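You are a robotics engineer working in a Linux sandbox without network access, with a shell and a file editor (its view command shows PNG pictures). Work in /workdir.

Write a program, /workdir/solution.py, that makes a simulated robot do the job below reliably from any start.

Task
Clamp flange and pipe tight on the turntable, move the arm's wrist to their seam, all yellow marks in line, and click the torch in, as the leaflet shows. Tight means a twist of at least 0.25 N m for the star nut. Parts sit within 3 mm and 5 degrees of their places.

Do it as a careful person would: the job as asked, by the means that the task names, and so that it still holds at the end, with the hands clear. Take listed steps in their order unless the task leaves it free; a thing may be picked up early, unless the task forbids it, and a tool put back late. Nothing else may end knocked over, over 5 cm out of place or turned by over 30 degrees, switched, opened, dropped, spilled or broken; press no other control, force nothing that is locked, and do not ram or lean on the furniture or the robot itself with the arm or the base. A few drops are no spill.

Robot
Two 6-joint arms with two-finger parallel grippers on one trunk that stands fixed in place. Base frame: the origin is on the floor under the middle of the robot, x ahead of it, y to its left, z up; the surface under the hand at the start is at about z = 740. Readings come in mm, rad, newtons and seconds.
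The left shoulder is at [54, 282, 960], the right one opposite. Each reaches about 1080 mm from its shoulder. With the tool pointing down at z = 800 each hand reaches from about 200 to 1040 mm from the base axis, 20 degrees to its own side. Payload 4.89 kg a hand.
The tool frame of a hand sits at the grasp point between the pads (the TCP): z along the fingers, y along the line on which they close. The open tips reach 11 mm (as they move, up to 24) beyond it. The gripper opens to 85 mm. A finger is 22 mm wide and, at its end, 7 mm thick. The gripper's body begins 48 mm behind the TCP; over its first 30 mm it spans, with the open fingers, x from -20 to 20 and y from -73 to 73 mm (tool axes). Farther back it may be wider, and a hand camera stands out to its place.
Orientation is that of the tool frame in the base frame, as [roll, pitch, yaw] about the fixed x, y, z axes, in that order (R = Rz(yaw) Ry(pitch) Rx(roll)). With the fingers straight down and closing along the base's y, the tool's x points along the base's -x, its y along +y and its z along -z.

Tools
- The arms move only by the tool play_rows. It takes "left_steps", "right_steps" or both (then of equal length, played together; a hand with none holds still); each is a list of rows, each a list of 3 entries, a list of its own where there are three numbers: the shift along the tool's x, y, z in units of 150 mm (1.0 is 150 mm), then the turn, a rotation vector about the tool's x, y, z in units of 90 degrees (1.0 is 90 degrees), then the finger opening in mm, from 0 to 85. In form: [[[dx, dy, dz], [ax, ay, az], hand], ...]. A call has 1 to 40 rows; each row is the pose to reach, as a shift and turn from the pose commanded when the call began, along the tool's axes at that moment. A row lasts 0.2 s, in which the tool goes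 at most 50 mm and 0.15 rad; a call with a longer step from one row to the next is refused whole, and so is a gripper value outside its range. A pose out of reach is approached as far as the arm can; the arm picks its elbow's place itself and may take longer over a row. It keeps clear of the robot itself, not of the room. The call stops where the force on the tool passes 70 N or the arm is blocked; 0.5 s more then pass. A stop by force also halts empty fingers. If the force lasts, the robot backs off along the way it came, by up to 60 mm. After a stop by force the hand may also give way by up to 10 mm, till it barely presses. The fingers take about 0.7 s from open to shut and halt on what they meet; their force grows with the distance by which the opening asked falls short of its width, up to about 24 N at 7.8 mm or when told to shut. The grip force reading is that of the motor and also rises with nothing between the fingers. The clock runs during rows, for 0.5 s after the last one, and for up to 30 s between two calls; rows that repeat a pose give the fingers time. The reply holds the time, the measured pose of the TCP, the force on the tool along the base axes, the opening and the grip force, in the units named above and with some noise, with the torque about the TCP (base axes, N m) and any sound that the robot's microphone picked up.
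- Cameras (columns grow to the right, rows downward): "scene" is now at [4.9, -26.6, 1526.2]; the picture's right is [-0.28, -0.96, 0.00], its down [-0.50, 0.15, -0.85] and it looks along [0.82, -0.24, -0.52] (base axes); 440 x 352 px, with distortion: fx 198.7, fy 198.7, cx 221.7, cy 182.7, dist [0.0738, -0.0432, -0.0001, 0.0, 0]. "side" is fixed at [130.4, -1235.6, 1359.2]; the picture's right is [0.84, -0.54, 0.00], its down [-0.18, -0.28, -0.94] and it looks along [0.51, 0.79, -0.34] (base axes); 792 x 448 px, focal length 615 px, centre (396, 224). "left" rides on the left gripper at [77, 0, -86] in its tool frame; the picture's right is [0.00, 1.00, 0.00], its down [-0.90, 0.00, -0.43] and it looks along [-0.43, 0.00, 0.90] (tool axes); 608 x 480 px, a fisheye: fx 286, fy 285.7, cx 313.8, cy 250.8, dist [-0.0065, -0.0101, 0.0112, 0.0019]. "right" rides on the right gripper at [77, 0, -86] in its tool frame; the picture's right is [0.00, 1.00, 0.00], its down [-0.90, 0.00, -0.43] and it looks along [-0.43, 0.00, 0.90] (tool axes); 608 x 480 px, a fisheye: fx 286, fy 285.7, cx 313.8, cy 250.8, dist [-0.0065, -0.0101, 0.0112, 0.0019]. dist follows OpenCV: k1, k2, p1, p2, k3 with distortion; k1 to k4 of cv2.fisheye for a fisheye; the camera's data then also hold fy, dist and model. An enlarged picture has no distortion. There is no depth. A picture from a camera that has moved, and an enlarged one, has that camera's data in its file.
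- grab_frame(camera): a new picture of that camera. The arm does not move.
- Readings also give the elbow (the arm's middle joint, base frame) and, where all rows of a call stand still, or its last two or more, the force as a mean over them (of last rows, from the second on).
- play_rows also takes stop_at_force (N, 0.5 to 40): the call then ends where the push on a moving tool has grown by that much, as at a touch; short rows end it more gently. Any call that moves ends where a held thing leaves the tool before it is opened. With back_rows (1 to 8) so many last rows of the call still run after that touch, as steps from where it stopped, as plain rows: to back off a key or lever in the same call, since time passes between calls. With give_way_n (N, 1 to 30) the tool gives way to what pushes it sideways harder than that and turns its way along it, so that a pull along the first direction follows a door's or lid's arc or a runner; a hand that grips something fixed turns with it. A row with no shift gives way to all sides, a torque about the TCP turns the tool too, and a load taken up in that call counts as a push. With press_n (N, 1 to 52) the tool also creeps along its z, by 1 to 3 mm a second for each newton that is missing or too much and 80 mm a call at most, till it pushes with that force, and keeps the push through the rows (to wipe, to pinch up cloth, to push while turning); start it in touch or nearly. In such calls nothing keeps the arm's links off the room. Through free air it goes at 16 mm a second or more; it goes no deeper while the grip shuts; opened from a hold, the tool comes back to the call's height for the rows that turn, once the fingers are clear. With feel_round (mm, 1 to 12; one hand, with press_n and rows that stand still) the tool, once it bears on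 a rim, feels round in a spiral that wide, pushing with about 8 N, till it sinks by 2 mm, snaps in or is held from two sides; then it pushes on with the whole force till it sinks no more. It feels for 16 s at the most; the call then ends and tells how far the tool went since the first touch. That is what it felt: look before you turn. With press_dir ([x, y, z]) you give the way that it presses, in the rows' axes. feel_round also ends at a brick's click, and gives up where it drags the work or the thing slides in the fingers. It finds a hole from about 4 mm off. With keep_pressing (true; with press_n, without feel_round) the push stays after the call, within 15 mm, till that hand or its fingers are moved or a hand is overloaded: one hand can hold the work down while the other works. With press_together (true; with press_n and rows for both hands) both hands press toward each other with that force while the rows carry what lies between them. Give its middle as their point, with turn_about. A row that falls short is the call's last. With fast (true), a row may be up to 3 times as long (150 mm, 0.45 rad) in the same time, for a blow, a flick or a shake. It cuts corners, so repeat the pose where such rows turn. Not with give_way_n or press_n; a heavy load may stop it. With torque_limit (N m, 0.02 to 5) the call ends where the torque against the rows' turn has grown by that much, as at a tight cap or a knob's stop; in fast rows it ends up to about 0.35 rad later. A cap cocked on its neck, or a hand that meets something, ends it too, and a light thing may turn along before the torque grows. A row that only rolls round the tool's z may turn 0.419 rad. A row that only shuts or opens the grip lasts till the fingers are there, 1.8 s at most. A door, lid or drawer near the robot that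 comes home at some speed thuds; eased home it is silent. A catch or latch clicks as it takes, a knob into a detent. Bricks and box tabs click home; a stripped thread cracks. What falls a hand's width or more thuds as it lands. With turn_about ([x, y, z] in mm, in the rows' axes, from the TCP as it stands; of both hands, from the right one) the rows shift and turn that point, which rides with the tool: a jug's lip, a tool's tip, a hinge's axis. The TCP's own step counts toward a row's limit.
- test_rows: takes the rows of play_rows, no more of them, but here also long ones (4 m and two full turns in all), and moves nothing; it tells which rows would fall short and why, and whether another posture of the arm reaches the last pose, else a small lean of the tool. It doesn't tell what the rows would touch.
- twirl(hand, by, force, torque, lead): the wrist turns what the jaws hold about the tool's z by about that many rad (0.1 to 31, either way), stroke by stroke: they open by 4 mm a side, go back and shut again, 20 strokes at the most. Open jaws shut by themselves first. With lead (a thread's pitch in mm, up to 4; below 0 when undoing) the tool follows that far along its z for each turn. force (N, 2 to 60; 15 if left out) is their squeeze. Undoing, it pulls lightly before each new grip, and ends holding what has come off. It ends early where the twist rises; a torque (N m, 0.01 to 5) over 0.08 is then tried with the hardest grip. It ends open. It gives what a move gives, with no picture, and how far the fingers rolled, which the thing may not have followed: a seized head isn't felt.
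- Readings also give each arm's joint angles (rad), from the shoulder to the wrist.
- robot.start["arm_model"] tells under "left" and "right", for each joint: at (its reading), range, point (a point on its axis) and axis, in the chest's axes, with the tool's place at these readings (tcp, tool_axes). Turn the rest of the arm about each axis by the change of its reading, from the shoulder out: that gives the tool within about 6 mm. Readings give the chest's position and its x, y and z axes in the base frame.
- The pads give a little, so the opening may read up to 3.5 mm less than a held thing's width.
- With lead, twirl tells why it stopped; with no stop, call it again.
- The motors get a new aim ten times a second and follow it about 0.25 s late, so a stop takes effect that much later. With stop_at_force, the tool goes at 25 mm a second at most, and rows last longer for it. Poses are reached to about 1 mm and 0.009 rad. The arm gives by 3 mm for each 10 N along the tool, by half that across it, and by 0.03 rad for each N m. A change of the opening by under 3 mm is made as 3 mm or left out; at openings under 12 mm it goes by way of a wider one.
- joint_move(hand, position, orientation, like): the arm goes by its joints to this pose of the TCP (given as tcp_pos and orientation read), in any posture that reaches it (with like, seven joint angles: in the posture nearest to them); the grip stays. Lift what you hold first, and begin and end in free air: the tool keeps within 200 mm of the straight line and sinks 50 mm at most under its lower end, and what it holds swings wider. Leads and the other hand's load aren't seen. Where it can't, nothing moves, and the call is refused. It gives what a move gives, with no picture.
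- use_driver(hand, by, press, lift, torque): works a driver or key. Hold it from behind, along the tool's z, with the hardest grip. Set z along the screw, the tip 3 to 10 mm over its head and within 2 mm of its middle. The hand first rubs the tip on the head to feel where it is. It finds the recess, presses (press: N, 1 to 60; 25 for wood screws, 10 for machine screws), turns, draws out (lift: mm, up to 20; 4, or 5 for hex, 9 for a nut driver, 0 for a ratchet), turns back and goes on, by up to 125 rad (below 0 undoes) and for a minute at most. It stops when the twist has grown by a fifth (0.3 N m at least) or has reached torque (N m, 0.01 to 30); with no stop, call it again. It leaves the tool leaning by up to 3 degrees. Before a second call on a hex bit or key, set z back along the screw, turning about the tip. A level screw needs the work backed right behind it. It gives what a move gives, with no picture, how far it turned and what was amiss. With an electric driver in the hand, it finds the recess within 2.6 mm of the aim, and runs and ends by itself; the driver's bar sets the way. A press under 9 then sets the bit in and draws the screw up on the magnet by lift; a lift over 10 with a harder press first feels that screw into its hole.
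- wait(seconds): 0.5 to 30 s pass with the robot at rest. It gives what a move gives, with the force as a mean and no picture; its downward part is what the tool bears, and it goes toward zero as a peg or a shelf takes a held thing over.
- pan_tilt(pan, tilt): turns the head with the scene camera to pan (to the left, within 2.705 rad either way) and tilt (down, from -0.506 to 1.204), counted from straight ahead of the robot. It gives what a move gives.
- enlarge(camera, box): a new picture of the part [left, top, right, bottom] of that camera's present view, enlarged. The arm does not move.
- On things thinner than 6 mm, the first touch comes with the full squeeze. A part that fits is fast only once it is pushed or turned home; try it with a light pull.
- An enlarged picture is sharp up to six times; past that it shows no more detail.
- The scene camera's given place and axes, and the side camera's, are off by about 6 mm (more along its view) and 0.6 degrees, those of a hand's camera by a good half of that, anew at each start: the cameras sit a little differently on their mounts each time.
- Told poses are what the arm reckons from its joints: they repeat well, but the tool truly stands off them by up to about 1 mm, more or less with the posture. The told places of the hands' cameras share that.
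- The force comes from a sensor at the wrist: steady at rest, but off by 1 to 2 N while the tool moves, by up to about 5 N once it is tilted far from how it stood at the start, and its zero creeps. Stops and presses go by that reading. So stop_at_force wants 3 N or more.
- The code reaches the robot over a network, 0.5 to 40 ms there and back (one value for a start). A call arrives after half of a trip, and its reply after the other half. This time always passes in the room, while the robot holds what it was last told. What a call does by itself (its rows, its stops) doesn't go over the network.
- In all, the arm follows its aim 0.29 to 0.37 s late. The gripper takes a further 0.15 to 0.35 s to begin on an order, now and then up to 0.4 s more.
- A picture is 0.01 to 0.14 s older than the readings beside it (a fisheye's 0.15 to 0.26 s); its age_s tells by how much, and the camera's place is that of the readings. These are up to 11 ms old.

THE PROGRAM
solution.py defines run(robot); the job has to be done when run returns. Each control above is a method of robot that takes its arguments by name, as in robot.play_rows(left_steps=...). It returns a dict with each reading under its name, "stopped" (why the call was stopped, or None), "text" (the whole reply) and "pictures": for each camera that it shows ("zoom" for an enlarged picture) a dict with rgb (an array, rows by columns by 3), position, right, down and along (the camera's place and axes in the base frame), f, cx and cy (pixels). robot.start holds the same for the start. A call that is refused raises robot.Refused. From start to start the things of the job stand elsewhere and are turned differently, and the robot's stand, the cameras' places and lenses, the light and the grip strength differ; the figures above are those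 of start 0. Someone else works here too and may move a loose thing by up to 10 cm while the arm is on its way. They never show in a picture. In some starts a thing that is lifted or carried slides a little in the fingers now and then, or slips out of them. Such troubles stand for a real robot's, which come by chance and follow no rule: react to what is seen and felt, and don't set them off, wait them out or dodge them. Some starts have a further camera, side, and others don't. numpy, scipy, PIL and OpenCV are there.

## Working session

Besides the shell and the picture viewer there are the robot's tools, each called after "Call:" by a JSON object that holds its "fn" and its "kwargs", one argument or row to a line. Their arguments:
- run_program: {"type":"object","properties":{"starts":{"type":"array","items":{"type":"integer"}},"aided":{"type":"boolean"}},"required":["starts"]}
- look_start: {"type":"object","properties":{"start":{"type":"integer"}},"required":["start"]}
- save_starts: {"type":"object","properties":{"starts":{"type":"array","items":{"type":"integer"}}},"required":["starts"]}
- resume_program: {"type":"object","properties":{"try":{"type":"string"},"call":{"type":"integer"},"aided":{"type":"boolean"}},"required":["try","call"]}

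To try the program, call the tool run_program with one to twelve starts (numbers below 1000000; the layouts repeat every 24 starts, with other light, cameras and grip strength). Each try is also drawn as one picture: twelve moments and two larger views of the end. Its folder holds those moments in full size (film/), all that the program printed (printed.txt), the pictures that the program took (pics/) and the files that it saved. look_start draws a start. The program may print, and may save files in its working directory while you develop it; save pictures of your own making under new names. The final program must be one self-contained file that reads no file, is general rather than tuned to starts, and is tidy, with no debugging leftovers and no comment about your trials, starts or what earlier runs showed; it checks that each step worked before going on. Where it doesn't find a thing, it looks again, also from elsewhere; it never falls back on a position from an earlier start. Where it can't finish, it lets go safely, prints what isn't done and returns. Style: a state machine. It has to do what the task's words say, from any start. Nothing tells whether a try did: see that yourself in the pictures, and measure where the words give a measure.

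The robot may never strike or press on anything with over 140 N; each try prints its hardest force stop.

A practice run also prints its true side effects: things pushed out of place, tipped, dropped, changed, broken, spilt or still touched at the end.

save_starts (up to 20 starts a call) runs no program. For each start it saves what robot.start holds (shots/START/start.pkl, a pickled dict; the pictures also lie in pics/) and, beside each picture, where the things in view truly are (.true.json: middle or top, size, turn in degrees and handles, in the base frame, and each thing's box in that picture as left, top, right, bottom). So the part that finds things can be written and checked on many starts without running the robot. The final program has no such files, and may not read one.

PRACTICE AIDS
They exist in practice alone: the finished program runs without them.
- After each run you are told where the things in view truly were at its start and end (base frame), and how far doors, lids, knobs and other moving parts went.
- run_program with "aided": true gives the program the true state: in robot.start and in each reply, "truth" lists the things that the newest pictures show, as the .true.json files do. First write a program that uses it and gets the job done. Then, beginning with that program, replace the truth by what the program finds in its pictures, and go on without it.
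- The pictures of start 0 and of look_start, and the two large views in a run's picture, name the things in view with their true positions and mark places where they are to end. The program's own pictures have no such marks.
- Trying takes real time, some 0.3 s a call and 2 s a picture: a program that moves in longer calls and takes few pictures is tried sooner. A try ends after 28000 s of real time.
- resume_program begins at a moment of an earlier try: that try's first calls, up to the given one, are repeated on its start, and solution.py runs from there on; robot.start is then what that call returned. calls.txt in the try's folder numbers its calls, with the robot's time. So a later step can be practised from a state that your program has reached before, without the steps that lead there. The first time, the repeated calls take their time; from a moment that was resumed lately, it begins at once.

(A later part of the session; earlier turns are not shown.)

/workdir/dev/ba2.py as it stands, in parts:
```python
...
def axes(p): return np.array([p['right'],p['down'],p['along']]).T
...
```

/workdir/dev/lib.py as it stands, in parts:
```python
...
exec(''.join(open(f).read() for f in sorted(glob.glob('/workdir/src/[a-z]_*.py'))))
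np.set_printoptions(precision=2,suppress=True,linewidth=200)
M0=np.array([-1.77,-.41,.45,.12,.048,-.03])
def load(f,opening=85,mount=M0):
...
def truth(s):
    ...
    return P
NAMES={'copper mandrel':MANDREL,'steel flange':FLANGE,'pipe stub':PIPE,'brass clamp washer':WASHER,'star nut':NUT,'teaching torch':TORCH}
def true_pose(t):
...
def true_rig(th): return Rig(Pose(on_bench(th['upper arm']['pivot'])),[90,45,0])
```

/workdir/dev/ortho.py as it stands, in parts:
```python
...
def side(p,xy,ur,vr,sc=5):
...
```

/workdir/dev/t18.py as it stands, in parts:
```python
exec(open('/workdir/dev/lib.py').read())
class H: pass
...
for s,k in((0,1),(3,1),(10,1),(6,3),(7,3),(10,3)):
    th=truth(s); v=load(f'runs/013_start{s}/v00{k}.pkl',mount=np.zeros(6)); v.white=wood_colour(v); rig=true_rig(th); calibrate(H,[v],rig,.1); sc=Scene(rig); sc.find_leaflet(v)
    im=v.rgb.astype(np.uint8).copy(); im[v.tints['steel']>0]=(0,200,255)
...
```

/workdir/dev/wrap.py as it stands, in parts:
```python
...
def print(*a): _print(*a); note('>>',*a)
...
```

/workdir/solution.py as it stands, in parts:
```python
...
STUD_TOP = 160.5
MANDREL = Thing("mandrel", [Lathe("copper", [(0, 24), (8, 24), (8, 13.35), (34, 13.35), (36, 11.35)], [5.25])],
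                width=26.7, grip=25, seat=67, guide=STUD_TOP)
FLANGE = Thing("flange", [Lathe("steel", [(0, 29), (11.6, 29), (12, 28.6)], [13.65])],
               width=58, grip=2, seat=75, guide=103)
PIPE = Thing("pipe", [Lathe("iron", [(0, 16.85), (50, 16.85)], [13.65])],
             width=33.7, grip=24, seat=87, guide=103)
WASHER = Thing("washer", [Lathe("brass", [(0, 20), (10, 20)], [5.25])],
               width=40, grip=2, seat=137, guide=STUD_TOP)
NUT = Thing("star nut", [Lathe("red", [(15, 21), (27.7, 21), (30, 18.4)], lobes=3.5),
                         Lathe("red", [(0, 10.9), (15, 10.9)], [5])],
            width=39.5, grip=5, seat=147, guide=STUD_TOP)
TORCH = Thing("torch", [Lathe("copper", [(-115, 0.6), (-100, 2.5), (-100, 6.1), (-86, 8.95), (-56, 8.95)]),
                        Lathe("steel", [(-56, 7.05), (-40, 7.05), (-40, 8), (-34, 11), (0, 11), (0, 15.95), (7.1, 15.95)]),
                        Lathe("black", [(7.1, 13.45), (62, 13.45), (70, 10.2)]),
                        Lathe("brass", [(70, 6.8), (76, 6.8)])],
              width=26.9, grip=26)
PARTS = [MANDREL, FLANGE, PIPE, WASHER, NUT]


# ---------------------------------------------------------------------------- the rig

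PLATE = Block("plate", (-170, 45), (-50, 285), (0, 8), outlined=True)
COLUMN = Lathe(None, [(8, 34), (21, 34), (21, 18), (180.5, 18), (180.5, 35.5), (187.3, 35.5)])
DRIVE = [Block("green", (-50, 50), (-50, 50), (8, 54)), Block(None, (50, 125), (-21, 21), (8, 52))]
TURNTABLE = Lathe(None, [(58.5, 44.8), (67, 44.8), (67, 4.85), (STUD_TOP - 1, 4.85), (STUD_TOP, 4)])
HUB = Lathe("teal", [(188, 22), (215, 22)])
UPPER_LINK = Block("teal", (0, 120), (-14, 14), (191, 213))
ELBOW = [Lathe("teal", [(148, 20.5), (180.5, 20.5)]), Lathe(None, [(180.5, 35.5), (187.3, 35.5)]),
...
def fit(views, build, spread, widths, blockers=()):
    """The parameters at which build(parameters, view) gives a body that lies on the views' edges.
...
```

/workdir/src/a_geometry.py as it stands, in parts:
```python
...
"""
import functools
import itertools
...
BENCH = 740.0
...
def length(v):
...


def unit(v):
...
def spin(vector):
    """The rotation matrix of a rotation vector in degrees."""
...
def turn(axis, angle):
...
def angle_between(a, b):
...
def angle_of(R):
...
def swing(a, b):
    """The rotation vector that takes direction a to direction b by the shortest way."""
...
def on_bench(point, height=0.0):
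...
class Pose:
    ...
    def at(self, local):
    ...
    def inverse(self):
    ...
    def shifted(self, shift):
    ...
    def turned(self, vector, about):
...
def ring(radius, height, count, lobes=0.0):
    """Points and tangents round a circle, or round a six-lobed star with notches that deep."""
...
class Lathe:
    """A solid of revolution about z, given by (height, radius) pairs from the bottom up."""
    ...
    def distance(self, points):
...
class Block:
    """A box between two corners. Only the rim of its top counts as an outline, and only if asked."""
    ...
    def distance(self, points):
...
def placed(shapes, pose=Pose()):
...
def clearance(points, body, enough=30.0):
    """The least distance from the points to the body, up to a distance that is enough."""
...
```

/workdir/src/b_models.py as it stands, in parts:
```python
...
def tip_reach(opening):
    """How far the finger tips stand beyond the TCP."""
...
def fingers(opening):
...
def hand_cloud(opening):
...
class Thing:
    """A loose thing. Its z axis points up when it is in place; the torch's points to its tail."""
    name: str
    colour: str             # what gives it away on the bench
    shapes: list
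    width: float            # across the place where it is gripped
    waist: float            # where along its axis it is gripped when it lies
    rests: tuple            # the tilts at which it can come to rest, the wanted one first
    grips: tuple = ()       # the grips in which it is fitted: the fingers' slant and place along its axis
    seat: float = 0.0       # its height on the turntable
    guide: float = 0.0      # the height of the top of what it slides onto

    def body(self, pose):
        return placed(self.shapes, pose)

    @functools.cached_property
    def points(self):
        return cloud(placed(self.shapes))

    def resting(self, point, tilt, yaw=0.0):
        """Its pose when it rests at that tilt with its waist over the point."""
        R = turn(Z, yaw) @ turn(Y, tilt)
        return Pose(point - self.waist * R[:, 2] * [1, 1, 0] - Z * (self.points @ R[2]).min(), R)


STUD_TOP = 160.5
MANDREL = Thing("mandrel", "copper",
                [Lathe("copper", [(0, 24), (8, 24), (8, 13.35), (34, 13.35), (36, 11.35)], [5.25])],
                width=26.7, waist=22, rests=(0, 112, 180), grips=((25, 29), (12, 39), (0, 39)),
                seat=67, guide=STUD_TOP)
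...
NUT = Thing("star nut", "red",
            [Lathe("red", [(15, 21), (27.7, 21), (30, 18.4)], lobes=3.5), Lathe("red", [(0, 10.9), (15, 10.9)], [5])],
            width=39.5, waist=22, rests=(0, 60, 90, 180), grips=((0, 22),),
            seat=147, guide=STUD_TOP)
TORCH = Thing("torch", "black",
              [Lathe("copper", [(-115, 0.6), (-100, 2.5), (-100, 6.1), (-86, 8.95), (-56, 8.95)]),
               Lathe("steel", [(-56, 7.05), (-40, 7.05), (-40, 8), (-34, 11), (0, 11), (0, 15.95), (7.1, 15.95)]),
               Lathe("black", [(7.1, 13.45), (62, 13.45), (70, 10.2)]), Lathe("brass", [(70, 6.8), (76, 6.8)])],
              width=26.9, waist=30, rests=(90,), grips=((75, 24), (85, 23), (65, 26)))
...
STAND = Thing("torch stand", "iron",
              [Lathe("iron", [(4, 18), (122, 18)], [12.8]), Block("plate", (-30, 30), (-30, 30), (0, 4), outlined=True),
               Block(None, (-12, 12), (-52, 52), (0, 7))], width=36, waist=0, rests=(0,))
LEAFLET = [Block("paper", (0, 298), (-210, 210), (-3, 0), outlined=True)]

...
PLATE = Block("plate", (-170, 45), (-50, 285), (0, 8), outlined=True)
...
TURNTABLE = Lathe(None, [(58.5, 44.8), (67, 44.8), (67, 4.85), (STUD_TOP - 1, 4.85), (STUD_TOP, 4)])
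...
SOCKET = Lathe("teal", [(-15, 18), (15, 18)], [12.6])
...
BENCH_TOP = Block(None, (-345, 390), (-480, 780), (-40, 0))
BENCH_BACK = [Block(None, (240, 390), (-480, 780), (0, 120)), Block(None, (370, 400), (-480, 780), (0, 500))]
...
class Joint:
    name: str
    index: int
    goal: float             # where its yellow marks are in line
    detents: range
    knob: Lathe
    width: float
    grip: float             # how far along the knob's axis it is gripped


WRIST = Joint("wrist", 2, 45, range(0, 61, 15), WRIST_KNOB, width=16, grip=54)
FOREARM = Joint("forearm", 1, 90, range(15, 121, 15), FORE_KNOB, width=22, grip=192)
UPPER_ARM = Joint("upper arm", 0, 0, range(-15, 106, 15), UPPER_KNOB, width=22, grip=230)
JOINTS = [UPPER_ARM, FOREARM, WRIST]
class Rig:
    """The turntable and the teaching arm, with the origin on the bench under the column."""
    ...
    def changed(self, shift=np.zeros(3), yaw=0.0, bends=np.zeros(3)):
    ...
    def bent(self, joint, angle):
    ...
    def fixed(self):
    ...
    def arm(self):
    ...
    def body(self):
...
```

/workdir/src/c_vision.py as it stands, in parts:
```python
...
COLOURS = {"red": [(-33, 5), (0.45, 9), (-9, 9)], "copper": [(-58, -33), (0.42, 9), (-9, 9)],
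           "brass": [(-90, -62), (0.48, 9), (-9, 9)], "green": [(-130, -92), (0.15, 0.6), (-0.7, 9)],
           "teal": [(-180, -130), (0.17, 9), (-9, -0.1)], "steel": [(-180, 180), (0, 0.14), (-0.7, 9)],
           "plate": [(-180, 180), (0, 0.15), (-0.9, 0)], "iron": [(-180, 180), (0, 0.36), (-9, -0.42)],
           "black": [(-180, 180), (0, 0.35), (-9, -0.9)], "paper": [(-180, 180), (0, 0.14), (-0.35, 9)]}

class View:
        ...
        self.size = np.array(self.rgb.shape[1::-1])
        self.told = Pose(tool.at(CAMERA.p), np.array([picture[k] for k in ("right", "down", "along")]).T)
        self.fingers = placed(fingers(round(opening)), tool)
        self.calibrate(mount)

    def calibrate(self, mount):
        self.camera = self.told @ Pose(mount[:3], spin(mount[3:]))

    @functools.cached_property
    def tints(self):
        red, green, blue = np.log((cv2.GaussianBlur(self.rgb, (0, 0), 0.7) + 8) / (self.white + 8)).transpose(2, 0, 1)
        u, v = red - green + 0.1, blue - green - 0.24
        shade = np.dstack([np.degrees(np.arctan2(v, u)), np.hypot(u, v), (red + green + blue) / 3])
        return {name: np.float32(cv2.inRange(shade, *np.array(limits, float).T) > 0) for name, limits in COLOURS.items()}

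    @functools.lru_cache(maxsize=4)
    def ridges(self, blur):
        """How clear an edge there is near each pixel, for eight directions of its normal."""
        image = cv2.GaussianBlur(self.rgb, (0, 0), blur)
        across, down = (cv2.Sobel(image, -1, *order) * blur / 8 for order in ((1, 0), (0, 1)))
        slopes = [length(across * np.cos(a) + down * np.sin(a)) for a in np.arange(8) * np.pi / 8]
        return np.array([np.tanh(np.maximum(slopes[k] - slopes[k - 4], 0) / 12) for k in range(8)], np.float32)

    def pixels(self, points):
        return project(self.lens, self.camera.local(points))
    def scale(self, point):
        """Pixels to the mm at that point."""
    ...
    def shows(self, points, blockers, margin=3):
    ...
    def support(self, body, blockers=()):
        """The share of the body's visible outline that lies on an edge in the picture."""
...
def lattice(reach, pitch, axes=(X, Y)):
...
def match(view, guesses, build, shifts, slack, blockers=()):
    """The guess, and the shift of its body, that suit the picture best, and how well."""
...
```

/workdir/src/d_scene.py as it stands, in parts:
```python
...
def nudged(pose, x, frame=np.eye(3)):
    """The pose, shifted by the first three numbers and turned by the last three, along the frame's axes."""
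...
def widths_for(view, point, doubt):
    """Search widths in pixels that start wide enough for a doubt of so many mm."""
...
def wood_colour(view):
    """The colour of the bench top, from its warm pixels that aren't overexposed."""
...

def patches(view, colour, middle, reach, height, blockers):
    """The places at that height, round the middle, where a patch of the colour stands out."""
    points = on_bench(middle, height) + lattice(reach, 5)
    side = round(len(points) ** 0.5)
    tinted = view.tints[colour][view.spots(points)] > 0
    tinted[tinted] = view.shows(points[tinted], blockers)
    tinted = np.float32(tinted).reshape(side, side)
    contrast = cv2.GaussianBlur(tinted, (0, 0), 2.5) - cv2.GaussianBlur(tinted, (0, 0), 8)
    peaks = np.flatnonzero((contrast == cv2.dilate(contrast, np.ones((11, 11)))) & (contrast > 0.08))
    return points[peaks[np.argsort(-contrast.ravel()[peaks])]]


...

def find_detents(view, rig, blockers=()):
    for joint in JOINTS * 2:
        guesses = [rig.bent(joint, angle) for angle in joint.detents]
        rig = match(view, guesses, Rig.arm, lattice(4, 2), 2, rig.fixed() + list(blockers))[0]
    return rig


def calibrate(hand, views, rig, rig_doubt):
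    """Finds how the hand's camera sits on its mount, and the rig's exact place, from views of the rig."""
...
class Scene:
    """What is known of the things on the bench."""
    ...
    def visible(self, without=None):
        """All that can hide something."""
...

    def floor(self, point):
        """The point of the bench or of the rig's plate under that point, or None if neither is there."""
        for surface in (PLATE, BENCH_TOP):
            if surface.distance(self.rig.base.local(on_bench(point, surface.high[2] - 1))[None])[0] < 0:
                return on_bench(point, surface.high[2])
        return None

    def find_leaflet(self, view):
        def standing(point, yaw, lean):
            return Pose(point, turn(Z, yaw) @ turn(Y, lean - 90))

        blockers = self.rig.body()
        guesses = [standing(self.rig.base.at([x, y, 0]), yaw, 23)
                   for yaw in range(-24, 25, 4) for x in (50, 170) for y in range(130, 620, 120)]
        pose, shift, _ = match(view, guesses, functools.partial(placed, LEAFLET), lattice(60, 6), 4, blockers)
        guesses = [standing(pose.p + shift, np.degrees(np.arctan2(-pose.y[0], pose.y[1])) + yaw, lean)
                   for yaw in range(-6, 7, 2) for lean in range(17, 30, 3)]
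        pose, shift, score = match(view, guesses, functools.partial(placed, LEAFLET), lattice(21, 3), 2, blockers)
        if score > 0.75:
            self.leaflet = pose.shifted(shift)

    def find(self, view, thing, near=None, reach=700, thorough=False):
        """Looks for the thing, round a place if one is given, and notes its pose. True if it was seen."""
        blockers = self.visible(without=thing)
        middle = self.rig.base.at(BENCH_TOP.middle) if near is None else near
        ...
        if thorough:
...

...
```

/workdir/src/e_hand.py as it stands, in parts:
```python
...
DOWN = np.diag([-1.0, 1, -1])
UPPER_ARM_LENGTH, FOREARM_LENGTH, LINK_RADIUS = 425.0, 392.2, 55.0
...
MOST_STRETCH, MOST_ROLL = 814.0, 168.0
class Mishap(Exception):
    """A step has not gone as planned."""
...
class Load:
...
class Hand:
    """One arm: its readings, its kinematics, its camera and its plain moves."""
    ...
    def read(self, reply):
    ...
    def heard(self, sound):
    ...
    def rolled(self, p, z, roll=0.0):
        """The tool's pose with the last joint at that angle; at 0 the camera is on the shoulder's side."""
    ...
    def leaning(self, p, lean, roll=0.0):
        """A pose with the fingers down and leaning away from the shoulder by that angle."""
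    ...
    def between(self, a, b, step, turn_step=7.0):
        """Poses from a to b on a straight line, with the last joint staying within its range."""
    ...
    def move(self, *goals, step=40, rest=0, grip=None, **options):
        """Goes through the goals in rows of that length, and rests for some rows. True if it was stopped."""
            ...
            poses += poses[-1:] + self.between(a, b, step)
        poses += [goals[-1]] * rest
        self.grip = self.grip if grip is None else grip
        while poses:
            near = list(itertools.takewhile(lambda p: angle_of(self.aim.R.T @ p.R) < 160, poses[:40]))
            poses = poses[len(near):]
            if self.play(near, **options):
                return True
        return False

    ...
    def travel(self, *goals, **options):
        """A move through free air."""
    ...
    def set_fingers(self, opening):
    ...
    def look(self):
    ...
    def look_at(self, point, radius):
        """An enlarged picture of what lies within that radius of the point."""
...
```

View /workdir/my/a.png

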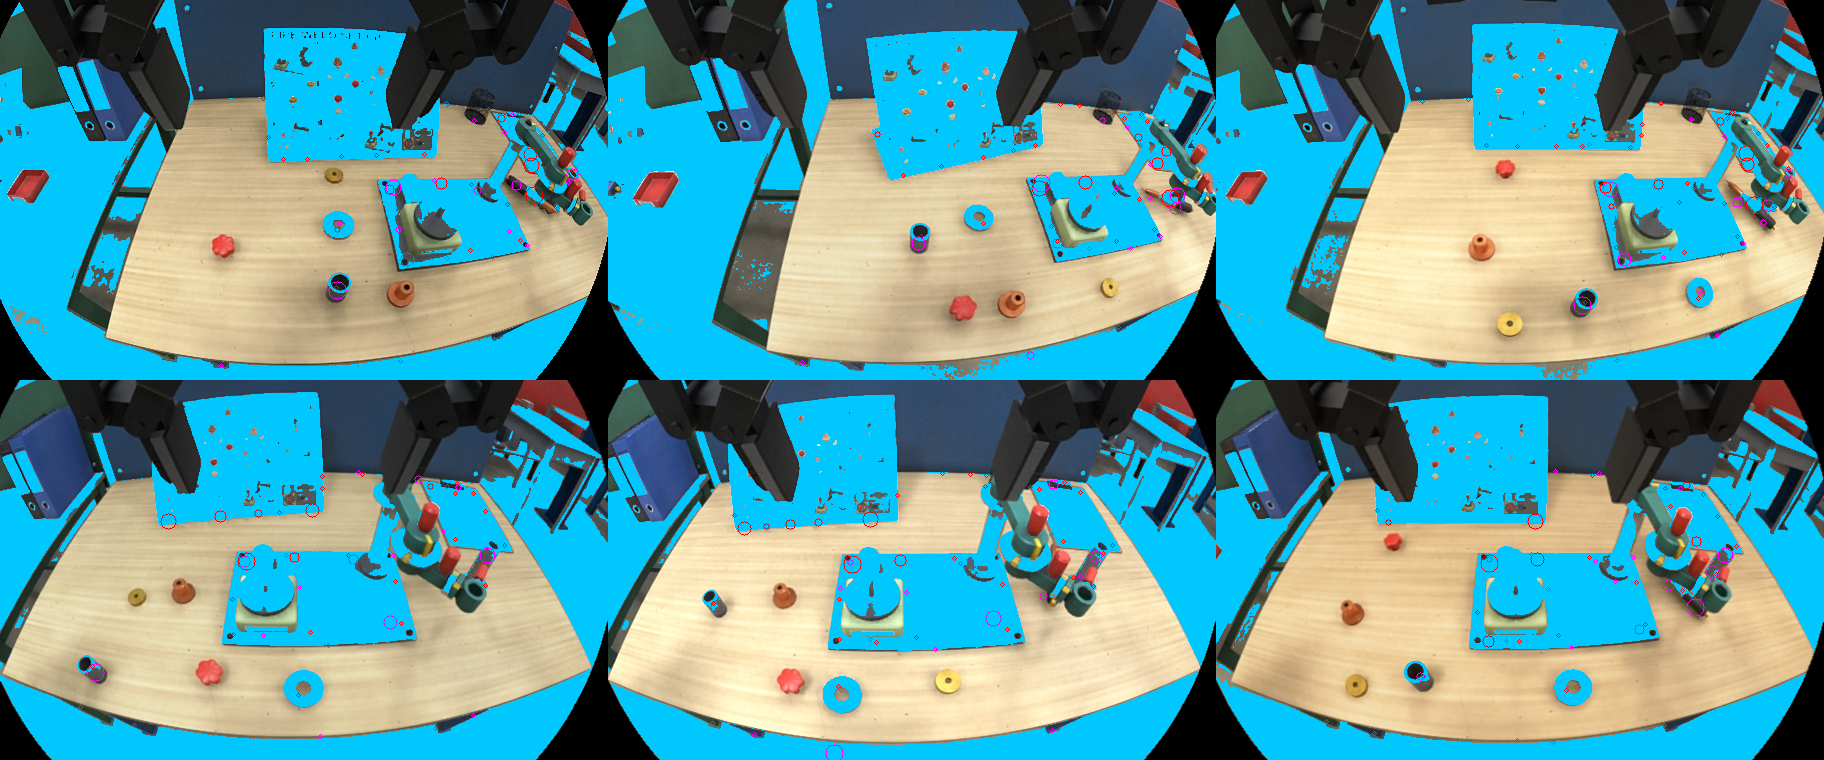

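```bash
cd /workdir; python - <<'E'
f='src/d_scene.py'; s=open(f).read()
a=s.index('def patches'); b=s.index('def find_detents')
s=s[:a]+'''def patches(view, colour, frame, blockers):
    """The places on the bench where a patch of the colour stands out."""
    points = frame.at(BENCH_TOP.middle * [1, 1, 0] + 12 * Z + lattice(640, 5))
    tinted = np.float32(view.tints[colour][view.spots(points)]).reshape(round(len(points) ** 0.5), -1)
    contrast = cv2.GaussianBlur(tinted, (0, 0), 3) - cv2.GaussianBlur(tinted, (0, 0), 9)
    peaks = points[((contrast == cv2.dilate(contrast, np.ones((9, 9)))) & (contrast > 0.04)).ravel()]
    return peaks[view.shows(peaks, blockers)]


def find_rig(view):
    """The rig with its joints at their detents, or None."""
    guesses = [Rig(Pose(on_bench(view.tool.p + 280 * X + shift), turn(Z, yaw)), [90, 45, 0])
               for shift in lattice(150, 150, [X])[:, None] + lattice(450, 150, [Y]) for shift in shift
               for yaw in range(-28, 29, 7)]
    rig, shift, _ = match(view, guesses, Rig.fixed, lattice(75, 7.5), 4)
    guesses = [rig.changed(shift, yaw) for yaw in range(-6, 7, 2)]
    rig, shift, _ = match(view, guesses, Rig.fixed, lattice(21, 3), 1.5)
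    rig = rig.changed(shift)
    x = fit([view], lambda x, _: rig.changed(x * [1, 1, 0], x[2]).fixed(), [5, 5, 3], (4, 3, 2))
    rig = find_detents(view, rig.changed(x * [1, 1, 0], x[2]))
    return rig if view.support(rig.fixed(), rig.arm()) > 0.45 else None


'''+s[b:]
a=s.index('    def floor(self'); b=s.index('    def find_leaflet')
s=s[:a]+'''    def floor(self, point):
        """The point of the rig's plate or of the bench's free front part under that point, or None."""
        local = self.rig.base.local(point) * [1, 1, 0]
        if BENCH_TOP.distance(local[None] - Z)[0] > 0 or BENCH_BACK[0].distance(local[None] + Z)[0] < 0:
            return None
        return on_bench(point, PLATE.high[2] if PLATE.distance(local[None] + Z)[0] < 0 else 0)

'''+s[b:]
a=s.index('    def find(self')
s=s[:a]+'''    def search(self, hand, view, thing, thorough=False):
        """Looks closely at the likeliest places for the thing in the view. True if it is at one of them."""
        blockers = self.visible(without=thing)
        spots = list(patches(view, thing.colour, self.rig.base, blockers))
        if thorough:
            spots += [spot for spot in self.rig.base.at(PLATE.middle + lattice(180, 36))
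                      if PLATE.distance(self.rig.base.local(spot)[None])[0] < 0]
        spots = [spot for spot in map(self.floor, spots) if spot is not None]
        tried = []
        for tilts in filter(None, (thing.rests[:1], thing.rests[1:] if thorough else ())):
            ranked = sorted((rough_pose(view, thing, spot, tilts, blockers) for spot in spots), key=lambda r: -r[0])
            for score, pose in ranked[:4]:
                spot = pose.at(thing.waist * Z)
                if score > 0.5 and all(length(spot - other) > 25 for other in tried):
                    tried.append(spot)
                    if self.inspect(hand, thing, pose):
                        return True
        return False

    def inspect(self, hand, thing, expected):
        """Looks closely where the thing is expected and notes its pose. True if it is there."""
        middle = expected.at((thing.points.min(0) + thing.points.max(0)) / 2)
        view = hand.look_at(middle, length(np.ptp(thing.points, axis=0)) / 2 + 22)
        return self.identify(view, thing, expected)

    def identify(self, view, thing, expected):
        blockers, spot = self.visible(without=thing), self.floor(expected.at(thing.waist * Z))
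        sightings = []
        for tilt in thing.rests if spot is not None else ():
            pose = rough_pose(view, thing, spot, [tilt], blockers)[1]
            spread = [3, 3, 1.5, 2, 2, 6] if tilt % 180 else [3, 3, 0.2, 0.2, 0.2, 6]
            x = fit([view], lambda x, _: thing.body(nudged(pose, x)), spread, widths_for(view, pose.p, 4), blockers)
            pose = nudged(pose, x)
            in_sight = min(view.shows(pose.at(thing.points), blockers).mean() / 0.6, 1)
            sightings.append((view.quality(thing.body(pose), blockers) * in_sight, pose))
        self.sightings = sightings
        quality, pose = max(sightings, key=lambda s: s[0] + 0.08 * (s is sightings[0]), default=(0, None))
        if quality > 0.9:
            self.loose[thing] = pose
        return quality > 0.9


def rough_pose(view, thing, spot, tilts, blockers):
    """How well the thing suits the view, resting at one of the tilts near the spot, and in which pose."""
    upright_yaws = range(0, 60, 15) if thing is NUT else [0]
    guesses = [thing.resting(spot, tilt, yaw) for tilt in tilts
               for yaw in (range(0, 360, 6 if thing is TORCH else 15) if tilt % 180 else upright_yaws)]
    pose, shift, score = match(view, guesses, thing.body, lattice(*thing.doubt), 1.5, blockers)
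    pose = pose.shifted(shift)
    return score * min(view.shows(pose.at(thing.points), blockers).mean() / 0.6, 1), pose


'''
s=s.replace("lattice(*thing.doubt)","lattice(66 if thing is STAND else 24, 2)")
open(f,'w').write(s)
E
cat > dev/t16.py <<'E'
exec(open('/workdir/dev/lib.py').read())
import time
class H: pass
for s in map(int,sys.argv[1:]):
    th=truth(s); t0=time.time()
    l,r,c=[load(f'runs/013_start{s}/v00{k}.pkl',mount=np.zeros(6)) for k in(1,2,3)]
    for v in(l,r,c): v.white=wood_colour(v)
    rig=find_rig(c); t1=time.time()
    print(s,'rig',rig.base.p-true_rig(th).base.p,rig.angles,round(c.support(rig.fixed(),rig.arm()),2),'others',[None if q is None else (q.base.p-true_rig(th).base.p,q.angles) for q in map(find_rig,(l,r))])
    rig=true_rig(th); t2=time.time()
    calibrate(H,[c,r],rig,.1); calibrate(H,[l],rig,.1)
    sc=Scene(rig); sc.find_leaflet(l); t3=time.time()
    def rank(v,thing,true):
        bl=sc.visible(thing); spots=[q for q in map(sc.floor,patches(v,thing.colour,rig.base,bl)) if q is not None]
        R=sorted((rough_pose(v,thing,q,thing.rests[:1],bl) for q in spots),key=lambda r:-r[0])
        ok=[length((p.at([0,0,-19.5 if thing is TORCH else 0])-true)[:2])<10 for _,p in R]
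        if any(ok): i=ok.index(True); sc.loose[thing]=R[i][1]
        return f"{thing.name[:5]} n{len(R)} "+(f"#{i} {R[i][0]:.2f}" if any(ok) else 'none')+f" /{max([r[0] for r,o in zip(R,ok) if not o],default=0):.2f}"
    print('   ',rank(c,STAND,rig.base.at([-50,-220,0])),rank(r,STAND,rig.base.at([-50,-220,0])),rank(r,TORCH,th['teaching torch']['centre']))
    for v in(c,l): print('   ',' | '.join(rank(v,t,th[n]['centre']) for n,t in NAMES.items() if t is not TORCH))
    print('   times',round(t1-t0,1),round(t3-t2,1),round(time.time()-t3,1))
E
export OMP_NUM_THREADS=1 OPENBLAS_NUM_THREADS=1; python dev/t16.py 0 1 2 3 4 5 > /tmp/o1 2>&1 & python dev/t16.py 6 7 8 9 10 11 >/tmp/o2 2>&1; wait; cat /tmp/o1 /tmp/o2 | sed 's/array//g'
```

```text
0 rig [0.61 0.61 0.  ] [90. 45.  0.] 0.78 others [(([-0.45, -0.99,  0.  ]), ([90., 45., 15.])), (([3.01, 1.  , 0.  ]), ([90., 45.,  0.]))]
    torch n14 #0 0.62 /0.61 torch n14 #0 1.03 /0.75 torch n5 #0 0.74 /0.47
    mandr n1 #0 1.11 /0.00 | flang n11 #0 1.05 /0.77 | pipe n11 #0 1.17 /0.78 | washe n1 #0 1.17 /0.00 | star  n1 #0 1.10 /0.00
    mandr n1 #0 1.14 /0.00 | flang n11 #0 1.11 /0.79 | pipe n13 #0 1.13 /0.65 | washe n1 #0 1.23 /0.00 | star  n1 #0 1.15 /0.00
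   times 3.5 1.2 10.0
1 rig [5.32 1.47 0.  ] [90. 45.  0.] 0.73 others [(([4.62, 1.57, 0.  ]), ([ 90., 120.,   0.])), (([ 3.06, -4.44,  0.  ]), ([90., 45.,  0.]))]
    torch n13 #0 0.64 /0.61 torch n16 #0 1.08 /0.72 torch n7 #0 0.68 /0.51
    mandr n1 #0 1.08 /0.00 | flang n11 #0 1.12 /0.86 | pipe n10 #0 1.23 /0.70 | washe n1 #0 1.24 /0.00 | star  n1 #0 1.06 /0.00
    mandr n2 #0 1.16 /0.00 | flang n11 #0 1.22 /0.82 | pipe n16 #0 1.24 /0.64 | washe n1 #0 1.20 /0.00 | star  n1 #0 1.14 /0.00
   times 4.0 1.2 13.0
2 rig [ 5.11 -3.32  0.  ] [90. 45.  0.] 0.71 others [(([ 8.38, -6.95,  0.  ]), ([ 90., 120.,   0.])), (([ 3.15, -7.98,  0.  ]), ([90., 45.,  0.]))]
    torch n14 #3 0.58 /0.62 torch n17 #0 1.13 /0.69 torch n7 #1 0.61 /0.64
    mandr n2 #0 1.07 /0.13 | flang n11 #0 1.21 /1.00 | pipe n12 #0 1.25 /0.78 | washe n1 #0 1.18 /0.00 | star  n1 #0 1.09 /0.00
    mandr n1 #0 1.06 /0.00 | flang n11 #0 1.08 /0.74 | pipe n15 #0 1.26 /0.75 | washe n1 #0 1.10 /0.00 | star  n1 #0 1.13 /0.00
   times 3.4 1.4 13.9
3 rig [3.77 3.67 0.  ] [90. 45.  0.] 0.68 others [None, (([ 2.64, -1.23,  0.  ]), ([90., 45.,  0.]))]
    torch n14 #8 0.45 /0.67 torch n15 #0 0.92 /0.67 torch n8 #0 0.68 /0.48
    mandr n2 #0 1.07 /0.58 | flang n13 #0 1.12 /0.73 | pipe n12 #0 1.25 /0.76 | washe n1 #0 1.14 /0.00 | star  n1 #0 1.14 /0.00
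    mandr n2 #0 1.16 /0.52 | flang n11 #0 1.10 /0.79 | pipe n11 #0 1.15 /0.68 | washe n1 #0 1.19 /0.00 | star  n1 #0 1.12 /0.00
   times 3.2 1.3 13.3
4 rig [ 6.74 -2.59  0.  ] [90. 45.  0.] 0.61 others [(([-2.92, -5.56,  0.  ]), ([90., 45.,  0.])), (([-2.5 , -3.84,  0.  ]), ([90., 45.,  0.]))]
    torch n12 #8 0.36 /0.63 torch n13 #0 1.08 /0.62 torch n3 #0 0.83 /0.49
    mandr n3 #0 1.14 /0.59 | flang n27 #0 1.22 /0.79 | pipe n9 #0 1.18 /0.75 | washe n1 #0 1.24 /0.00 | star  n1 #0 1.12 /0.00
    mandr n1 #0 1.11 /0.00 | flang n15 #0 1.19 /0.95 | pipe n11 #0 1.17 /0.64 | washe n1 #0 1.22 /0.00 | star  n1 #0 1.13 /0.00
   times 3.4 1.3 8.0
5 rig [-4.05  0.93  0.  ] [90. 45.  0.] 0.67 others [(([ 0.82, -8.96,  0.  ]), ([90., 45.,  0.])), (([-0.68, -1.77,  0.  ]), ([90., 45.,  0.]))]
    torch n12 #8 0.41 /0.61 torch n12 #0 1.07 /0.65 torch n4 #0 0.71 /0.55
    mandr n1 #0 1.09 /0.00 | flang n16 #0 1.10 /0.78 | pipe n10 #0 1.18 /0.82 | washe n1 #0 1.19 /0.00 | star  n1 #0 1.15 /0.00
    mandr n1 #0 1.14 /0.00 | flang n13 #0 1.16 /0.80 | pipe n11 #0 1.12 /0.68 | washe n1 #0 1.22 /0.00 | star  n1 #0 1.09 /0.00
   times 3.5 1.5 8.7
6 rig [8.48 5.9  0.  ] [90. 45.  0.] 0.77 others [(([0.32, 5.63, 0.  ]), ([90., 45.,  0.])), (([7.82, 3.04, 0.  ]), ([90., 45.,  0.]))]
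    torch n12 #0 0.80 /0.61 torch n14 #0 1.17 /0.74 torch n6 #0 1.06 /0.50
    mandr n1 #0 1.12 /0.00 | flang n12 #0 1.28 /0.83 | pipe n10 #0 1.23 /0.61 | washe n1 #0 1.22 /0.00 | star  n1 #0 1.15 /0.00
    mandr n1 #0 0.98 /0.00 | flang n14 #0 1.15 /1.06 | pipe n13 #0 1.01 /0.64 | washe n1 #0 1.19 /0.00 | star  n1 #0 1.13 /0.00
   times 3.7 1.3 11.4
7 rig [1.02 5.91 0.  ] [90. 45.  0.] 0.8 others [(([3.2 , 5.19, 0.  ]), ([90., 45.,  0.])), (([0.5 , 5.84, 0.  ]), ([90., 45.,  0.]))]
    torch n14 #0 0.78 /0.64 torch n12 #0 1.15 /0.73 torch n5 #0 0.98 /0.54
    mandr n1 #0 1.11 /0.00 | flang n12 #0 1.22 /0.83 | pipe n11 #0 1.22 /0.60 | washe n1 #0 1.18 /0.00 | star  n1 #0 1.12 /0.00
    mandr n1 #0 0.97 /0.00 | flang n13 #0 1.26 /1.02 | pipe n12 #0 1.19 /0.64 | washe n1 #0 1.22 /0.00 | star  n1 #0 1.11 /0.00
   times 3.6 1.3 10.1
8 rig [-6.07 -1.11  0.  ] [90. 45.  0.] 0.74 others [(([-0.47, -7.26,  0.  ]), ([90., 45.,  0.])), (([-7.23, -5.96,  0.  ]), ([90., 45.,  0.]))]
    torch n13 #0 0.82 /0.66 torch n13 #0 1.01 /0.66 torch n4 none /0.50
    mandr n3 #0 1.07 /0.50 | flang n13 #0 1.10 /0.77 | pipe n11 #0 1.21 /0.78 | washe n1 #0 1.18 /0.00 | star  n1 #0 1.06 /0.00
    mandr n2 #0 1.09 /0.55 | flang n12 #0 1.14 /0.80 | pipe n13 #0 1.22 /0.75 | washe n1 #0 1.12 /0.00 | star  n1 #0 1.09 /0.00
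   times 3.4 1.3 9.5
9 rig [ 3.38 -2.56  0.  ] [90. 45.  0.] 0.57 others [(([ 9.62, -1.75,  0.  ]), ([ 90., 120.,   0.])), (([ 4.74, -3.93,  0.  ]), ([90., 45.,  0.]))]
    torch n14 #0 0.67 /0.60 torch n18 #0 1.06 /0.69 torch n6 #0 0.77 /0.66
    mandr n2 #0 1.09 /0.57 | flang n15 #0 1.21 /0.91 | pipe n12 #0 1.22 /0.77 | washe n1 #0 1.20 /0.00 | star  n1 #0 1.08 /0.00
    mandr n1 #0 1.12 /0.00 | flang n11 #0 1.22 /0.75 | pipe n13 #0 1.24 /0.62 | washe n1 #0 1.25 /0.00 | star  n1 #0 1.10 /0.00
   times 3.3 1.3 11.6
10 rig [-0.09 -0.73  0.  ] [90. 45.  0.] 0.83 others [(([-0.68,  0.21,  0.  ]), ([90., 45., 15.])), (([ 0.03, -2.01,  0.  ]), ([90., 45.,  0.]))]
    torch n14 #1 0.65 /0.69 torch n16 #0 1.14 /0.70 torch n6 #0 0.82 /0.49
    mandr n1 #0 1.06 /0.00 | flang n13 #0 1.20 /0.86 | pipe n11 #0 1.06 /0.73 | washe n1 #0 1.25 /0.00 | star  n1 #0 1.06 /0.00
    mandr n2 #0 1.12 /0.49 | flang n14 #0 1.14 /0.77 | pipe n12 #0 1.17 /0.76 | washe n1 #0 1.15 /0.00 | star  n1 #0 1.11 /0.00
   times 3.5 1.3 11.0
11 rig [-4.98  3.73  0.  ] [90. 45.  0.] 0.61 others [(([2.11, 0.07, 0.  ]), ([90., 45.,  0.])), (([-4.41,  0.84,  0.  ]), ([90., 45.,  0.]))]
    torch n11 #0 0.71 /0.62 torch n12 #0 1.16 /0.66 torch n7 #1 0.78 /0.80
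    mandr n1 #0 1.10 /0.00 | flang n12 #0 1.25 /0.94 | pipe n8 #0 1.22 /0.77 | washe n1 #0 1.24 /0.00 | star  n1 #0 1.11 /0.00
    mandr n1 #0 1.12 /0.00 | flang n13 #0 1.15 /0.82 | pipe n13 #0 1.24 /0.71 | washe n1 #0 1.16 /0.00 | star  n1 #0 1.14 /0.00
   times 3.5 1.2 12.2
```

```bash
cd /workdir; python - <<'E'
f='src/b_models.py'; s=open(f).read()
s=s.replace('''    colour: str             # what gives it away on the bench
    shapes: list
''','''    shapes: list
    colour: str             # what gives it away on the bench
    cue: float              # where along its axis that colour is
''')
s=s.replace("with its waist over the point","with its cue over the point").replace("point - self.waist * R","point - self.cue * R")
s=s.replace('''    def resting(''','''    @functools.cached_property
    def middle(self):
        return (self.points.min(0) + self.points.max(0)) / 2

    @functools.cached_property
    def radius(self):
        return length(self.points - self.middle).max()

    def resting(''')
a=s.index('MANDREL = '); b=s.index('LEAFLET = ')
s=s[:a]+'''MANDREL = Thing("mandrel", [Lathe("copper", [(0, 24), (8, 24), (8, 13.35), (34, 13.35), (36, 11.35)], [5.25])],
                "copper", cue=14, width=26.7, waist=24, rests=(0, 112, 180),
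                grips=((25, 29), (12, 39), (0, 39)), seat=67, guide=STUD_TOP)
FLANGE = Thing("flange", [Lathe("steel", [(0, 29), (11.6, 29), (12, 28.6)], [13.65])],
               "steel", cue=6, width=58, waist=14, rests=(0, 90),
               grips=((25, 16), (32, 16), (12, 16), (0, 16)), seat=75, guide=103)
PIPE = Thing("pipe", [Lathe("iron", [(0, 16.85), (50, 16.85)], [13.65])],
             "iron", cue=25, width=33.7, waist=25, rests=(0, 90),
             grips=((12, 34), (25, 34), (0, 34)), seat=87, guide=103)
WASHER = Thing("washer", [Lathe("brass", [(0, 20), (10, 20)], [5.25])],
               "brass", cue=5, width=40, waist=14, rests=(0, 90),
               grips=((12, 16), (0, 16), (25, 16)), seat=137, guide=STUD_TOP)
NUT = Thing("star nut", [Lathe("red", [(15, 21), (27.7, 21), (30, 18.4)], lobes=3.5),
                         Lathe("red", [(0, 10.9), (15, 10.9)], [5])],
            "red", cue=18, width=39.5, waist=22, rests=(0, 60, 90, 180),
            grips=((0, 21),), seat=147, guide=STUD_TOP)
TORCH = Thing("torch", [Lathe("copper", [(-115, 0.6), (-100, 2.5), (-100, 6.1), (-86, 8.95), (-56, 8.95)]),
                        Lathe("steel", [(-56, 7.05), (-40, 7.05), (-40, 8), (-34, 11), (0, 11), (0, 15.95),
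                                        (7.1, 15.95)]),
                        Lathe("iron", [(7.1, 13.45), (62, 13.45), (70, 10.2)]), Lathe("brass", [(70, 6.8), (76, 6.8)])],
              "copper", cue=-76, width=26.9, waist=28, rests=(90,), grips=((75, 25), (85, 24), (65, 27)))
PARTS = [MANDREL, FLANGE, PIPE, WASHER, NUT]

STAND = Thing("torch stand", [Lathe("iron", [(4, 18), (122, 18)], [12.8]), Block(None, (-12, 12), (-52, 52), (0, 7)),
                              Block("plate", (-30, 30), (-30, 30), (0, 4), outlined=True)],
              "iron", cue=0, width=36, waist=0, rests=(0,))
'''+s[b:]
s=s.replace('''    grip: float             # how far along the knob's axis it is gripped
''','''    grip: float             # how far along the knob's axis it is gripped
    lag: float              # how far it stays behind the hand that turns it
''')
s=s.replace("width=16, grip=54)","width=16, grip=54, lag=2)").replace("width=22, grip=192)","width=22, grip=202, lag=3)").replace("width=22, grip=230)","width=22, grip=240, lag=0.3)")
open(f,'w').write(s)
f='src/c_vision.py'; s=open(f).read()
s=s.replace('''           "brass": [(-90, -62), (0.48, 9), (-9, 9)], "green": [(-130, -92), (0.15, 0.6), (-0.7, 9)],
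           "teal": [(-180, -130), (0.17, 9), (-9, -0.1)], "steel": [(-180, 180), (0, 0.14), (-0.7, 9)],
           "plate": [(-180, 180), (0, 0.15), (-0.9, 0)], "iron": [(-180, 180), (0, 0.36), (-9, -0.42)],
           "black": [(-180, 180), (0, 0.35), (-9, -0.9)], "paper": [(-180, 180), (0, 0.14), (-0.35, 9)]}''','''           "brass": [(-90, -62), (0.48, 9), (-9, 9)], "green": [(-130, -92), (0.15, 0.6), (-0.7, 9)],
           "teal": [(-180, -130), (0.17, 9), (-9, -0.1)], "steel": [(-180, 180), (0, 0.14), (-0.7, 9)],
           "plate": [(-180, 180), (0, 0.15), (-0.9, 0)], "iron": [(-180, 180), (0, 0.36), (-9, -0.42)],
           "paper": [(-180, 180), (0, 0.14), (-0.35, 9)]}''')
open(f,'w').write(s)
E
cat > src/d_scene.py <<'E'
# ---------------------------------------------------------------------------- finding things

LIKELY, SURE = 0.55, 0.95       # a likeness that is worth a close look, and a quality that settles it


def nudged(pose, x, frame=np.eye(3)):
    """The pose, shifted by the first three numbers and turned by the last three, along the frame's axes."""
    return pose.turned(frame @ x[3:6], pose.p).shifted(frame @ x[:3])


def widths_for(view, point, doubt):
    """Search widths in pixels that start wide enough for a doubt of so many mm."""
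    return np.geomspace(max(doubt * view.scale(point), 4), 2.5, 5).round()


def wood_colour(view):
    """The colour of the bench top, from its warm pixels that aren't overexposed."""
    points = on_bench(view.tool.p + 220 * X) + lattice(260, 6)
    rgb = view.smooth[view.spots(points[view.shows(points, [])])]
    warmth = np.log((rgb[:, 0] + 8) / (rgb[:, 2] + 8))
    wood = rgb[(warmth > 0.18) & (warmth < 0.6) & (rgb.max(1) < 253)]
    return np.percentile(wood, 60, axis=0) if len(wood) > 50 else np.median(rgb, axis=0)


def patches(view, colour, middle, blockers):
    """The places on the bench, round the middle, where a patch of the colour stands out."""
    points = on_bench(middle, 12) + lattice(640, 5)
    tinted = view.tints[colour][view.spots(points)].reshape(round(len(points) ** 0.5), -1)
    contrast = cv2.GaussianBlur(tinted, (0, 0), 3) - cv2.GaussianBlur(tinted, (0, 0), 9)
    peaks = points[((contrast == cv2.dilate(contrast, np.ones((9, 9)))) & (contrast > 0.04)).ravel()]
    return peaks[view.shows(peaks, blockers)]


def find_rig(view):
    """The rig with its joints at their detents, or None."""
    guesses = [Rig(Pose(on_bench(view.tool.p + [ahead, aside, 0]), turn(Z, yaw)), [90, 45, 0])
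               for ahead in (130, 280, 430) for aside in range(-450, 451, 150) for yaw in range(-28, 29, 7)]
    rig, shift, _ = match(view, guesses, Rig.fixed, lattice(75, 7.5), 4)
    guesses = [rig.changed(shift, yaw) for yaw in range(-6, 7, 2)]
    rig, shift, _ = match(view, guesses, Rig.fixed, lattice(21, 3), 1.5)
    rig = rig.changed(shift)
    x = fit([view], lambda x, _: rig.changed(x * [1, 1, 0], x[2]).fixed(), [5, 5, 3], (4, 3, 2))
    rig = find_detents(view, rig.changed(x * [1, 1, 0], x[2]))
    return rig if view.support(rig.fixed(), rig.arm()) > 0.45 else None


def find_detents(view, rig):
    for joint in JOINTS * 2:
        guesses = [rig.bent(joint, angle) for angle in joint.detents]
        rig = match(view, guesses, Rig.arm, lattice(4, 2), 2, rig.fixed())[0]
    return rig


def calibrate(hand, views, rig, rig_doubt):
    """Finds how the hand's camera sits on its mount, and the rig's exact place, from views of the rig."""
    def build(x, view):
        seen_from = view.camera @ (view.told @ Pose(x[:3], spin(x[3:6]))).inverse()
        return [(shape, seen_from @ pose) for shape, pose in rig.changed(x[6:9], x[9]).body()]

    for view in views:
        view.calibrate(np.zeros(6))
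    spread = [3, 3, 3, 0.35, 0.35, 0.35] + [rig_doubt * k for k in (1, 1, 0.1, 0.1)]
    x = fit(views, build, spread, (12, 8, 6, 4, 3, 2.5, 2.5))
    hand.mount = x[:6]
    for view in views:
        view.calibrate(hand.mount)
    return rig.changed(x[6:9], x[9])


def in_sight(view, thing, pose, blockers):
    """One if enough of the thing shows in the view to judge it by, else less."""
    return min(view.shows(pose.at(thing.points), blockers).mean() / 0.6, 1)


def rough_pose(view, thing, spot, tilts, blockers):
    """How well the thing suits the view, resting at one of the tilts near the spot, and in which pose."""
    lying_yaws = range(0, 360, 4 if thing is TORCH else 15)
    upright_yaws = range(0, 60, 15) if thing is NUT else [0]
    guesses = [thing.resting(spot, tilt, yaw) for tilt in tilts for yaw in (lying_yaws if tilt % 180 else upright_yaws)]
    pose, shift, score = match(view, guesses, thing.body, lattice(66 if thing is STAND else 22, 2), 1.5, blockers)
    pose = pose.shifted(shift)
    return score * in_sight(view, thing, pose, blockers), pose


class Scene:
    """What is known of the things on the bench."""

    def __init__(self, rig):
        self.rig, self.leaflet = rig, None
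        self.loose = {}         # the poses of the things that lie about
        self.fitted = []        # the parts that sit on the stud, and the torch once it is in

    def seat(self, thing):
        if thing is TORCH:
            return self.rig.socket @ Pose(15 * Z)
        return self.rig.stud @ Pose(thing.seat * Z)

    def stack(self):
        return [item for part in self.fitted if part is not TORCH for item in part.body(self.seat(part))]

    def arm(self, rig):
        return rig.arm() + (TORCH.body(rig.socket @ Pose(15 * Z)) if TORCH in self.fitted else [])

    def clutter(self, without=None):
        body = placed(LEAFLET, self.leaflet) if self.leaflet else []
        return body + [item for thing, pose in self.loose.items() if thing is not without for item in thing.body(pose)]

    def visible(self, without=None):
        """All that can hide something."""
        return self.rig.fixed() + self.arm(self.rig) + self.stack() + self.clutter(without)

    def floor(self, point):
        """The point of the rig's plate or of the bench's free front part under that point, or None."""
        local = (self.rig.base.local(point) * [1, 1, 0])[None]
        if BENCH_TOP.distance(local - Z)[0] > 0 or BENCH_BACK[0].distance(local + Z)[0] < 0:
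            return None
        return on_bench(point, PLATE.high[2] if PLATE.distance(local + Z)[0] < 0 else 0)

    def find_leaflet(self, view):
        def standing(point, yaw, lean):
            return Pose(point, turn(Z, yaw) @ turn(Y, lean - 90))

        sheet, blockers = functools.partial(placed, LEAFLET), self.rig.body()
        guesses = [standing(self.rig.base.at([x, y, 0]), yaw, 23)
                   for yaw in range(-24, 25, 4) for x in (50, 170) for y in range(130, 620, 120)]
        pose, shift, _ = match(view, guesses, sheet, lattice(60, 6), 4, blockers)
        guesses = [standing(pose.p + shift, np.degrees(np.arctan2(-pose.y[0], pose.y[1])) + yaw, lean)
                   for yaw in range(-6, 7, 2) for lean in range(17, 30, 3)]
        pose, shift, score = match(view, guesses, sheet, lattice(21, 3), 2, blockers)
        if score > 0.75:
            self.leaflet = pose.shifted(shift)

    def search(self, hand, view, thing, thorough=False):
        """Looks closely at the likeliest places for the thing in the view. True if it is at one of them."""
        blockers = self.visible(without=thing)
        spots = list(patches(view, thing.colour, self.rig.base.at(BENCH_TOP.middle), blockers))
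        if thorough and thing in (FLANGE, PIPE):
            tiles = PLATE.middle + lattice(180, 36)
            spots += list(self.rig.base.at(tiles[PLATE.distance(tiles) < 0]))
        spots = [spot for spot in map(self.floor, spots) if spot is not None]
        tilts = thing.rests if thorough else thing.rests[:1]
        ranked = sorted((rough_pose(view, thing, spot, tilts, blockers) for spot in spots), key=lambda r: -r[0])
        return any(self.inspect(hand, thing, pose) for score, pose in ranked[:3] if score > LIKELY)

    def inspect(self, hand, thing, expected):
        """Looks closely where the thing is expected and notes its pose. True if it is there."""
        return self.identify(hand.look_at(expected.at(thing.middle), thing.radius + 22), thing, expected)

    def identify(self, view, thing, expected):
        blockers, spot = self.visible(without=thing), self.floor(expected.at(thing.middle))
        if spot is None:
            return False
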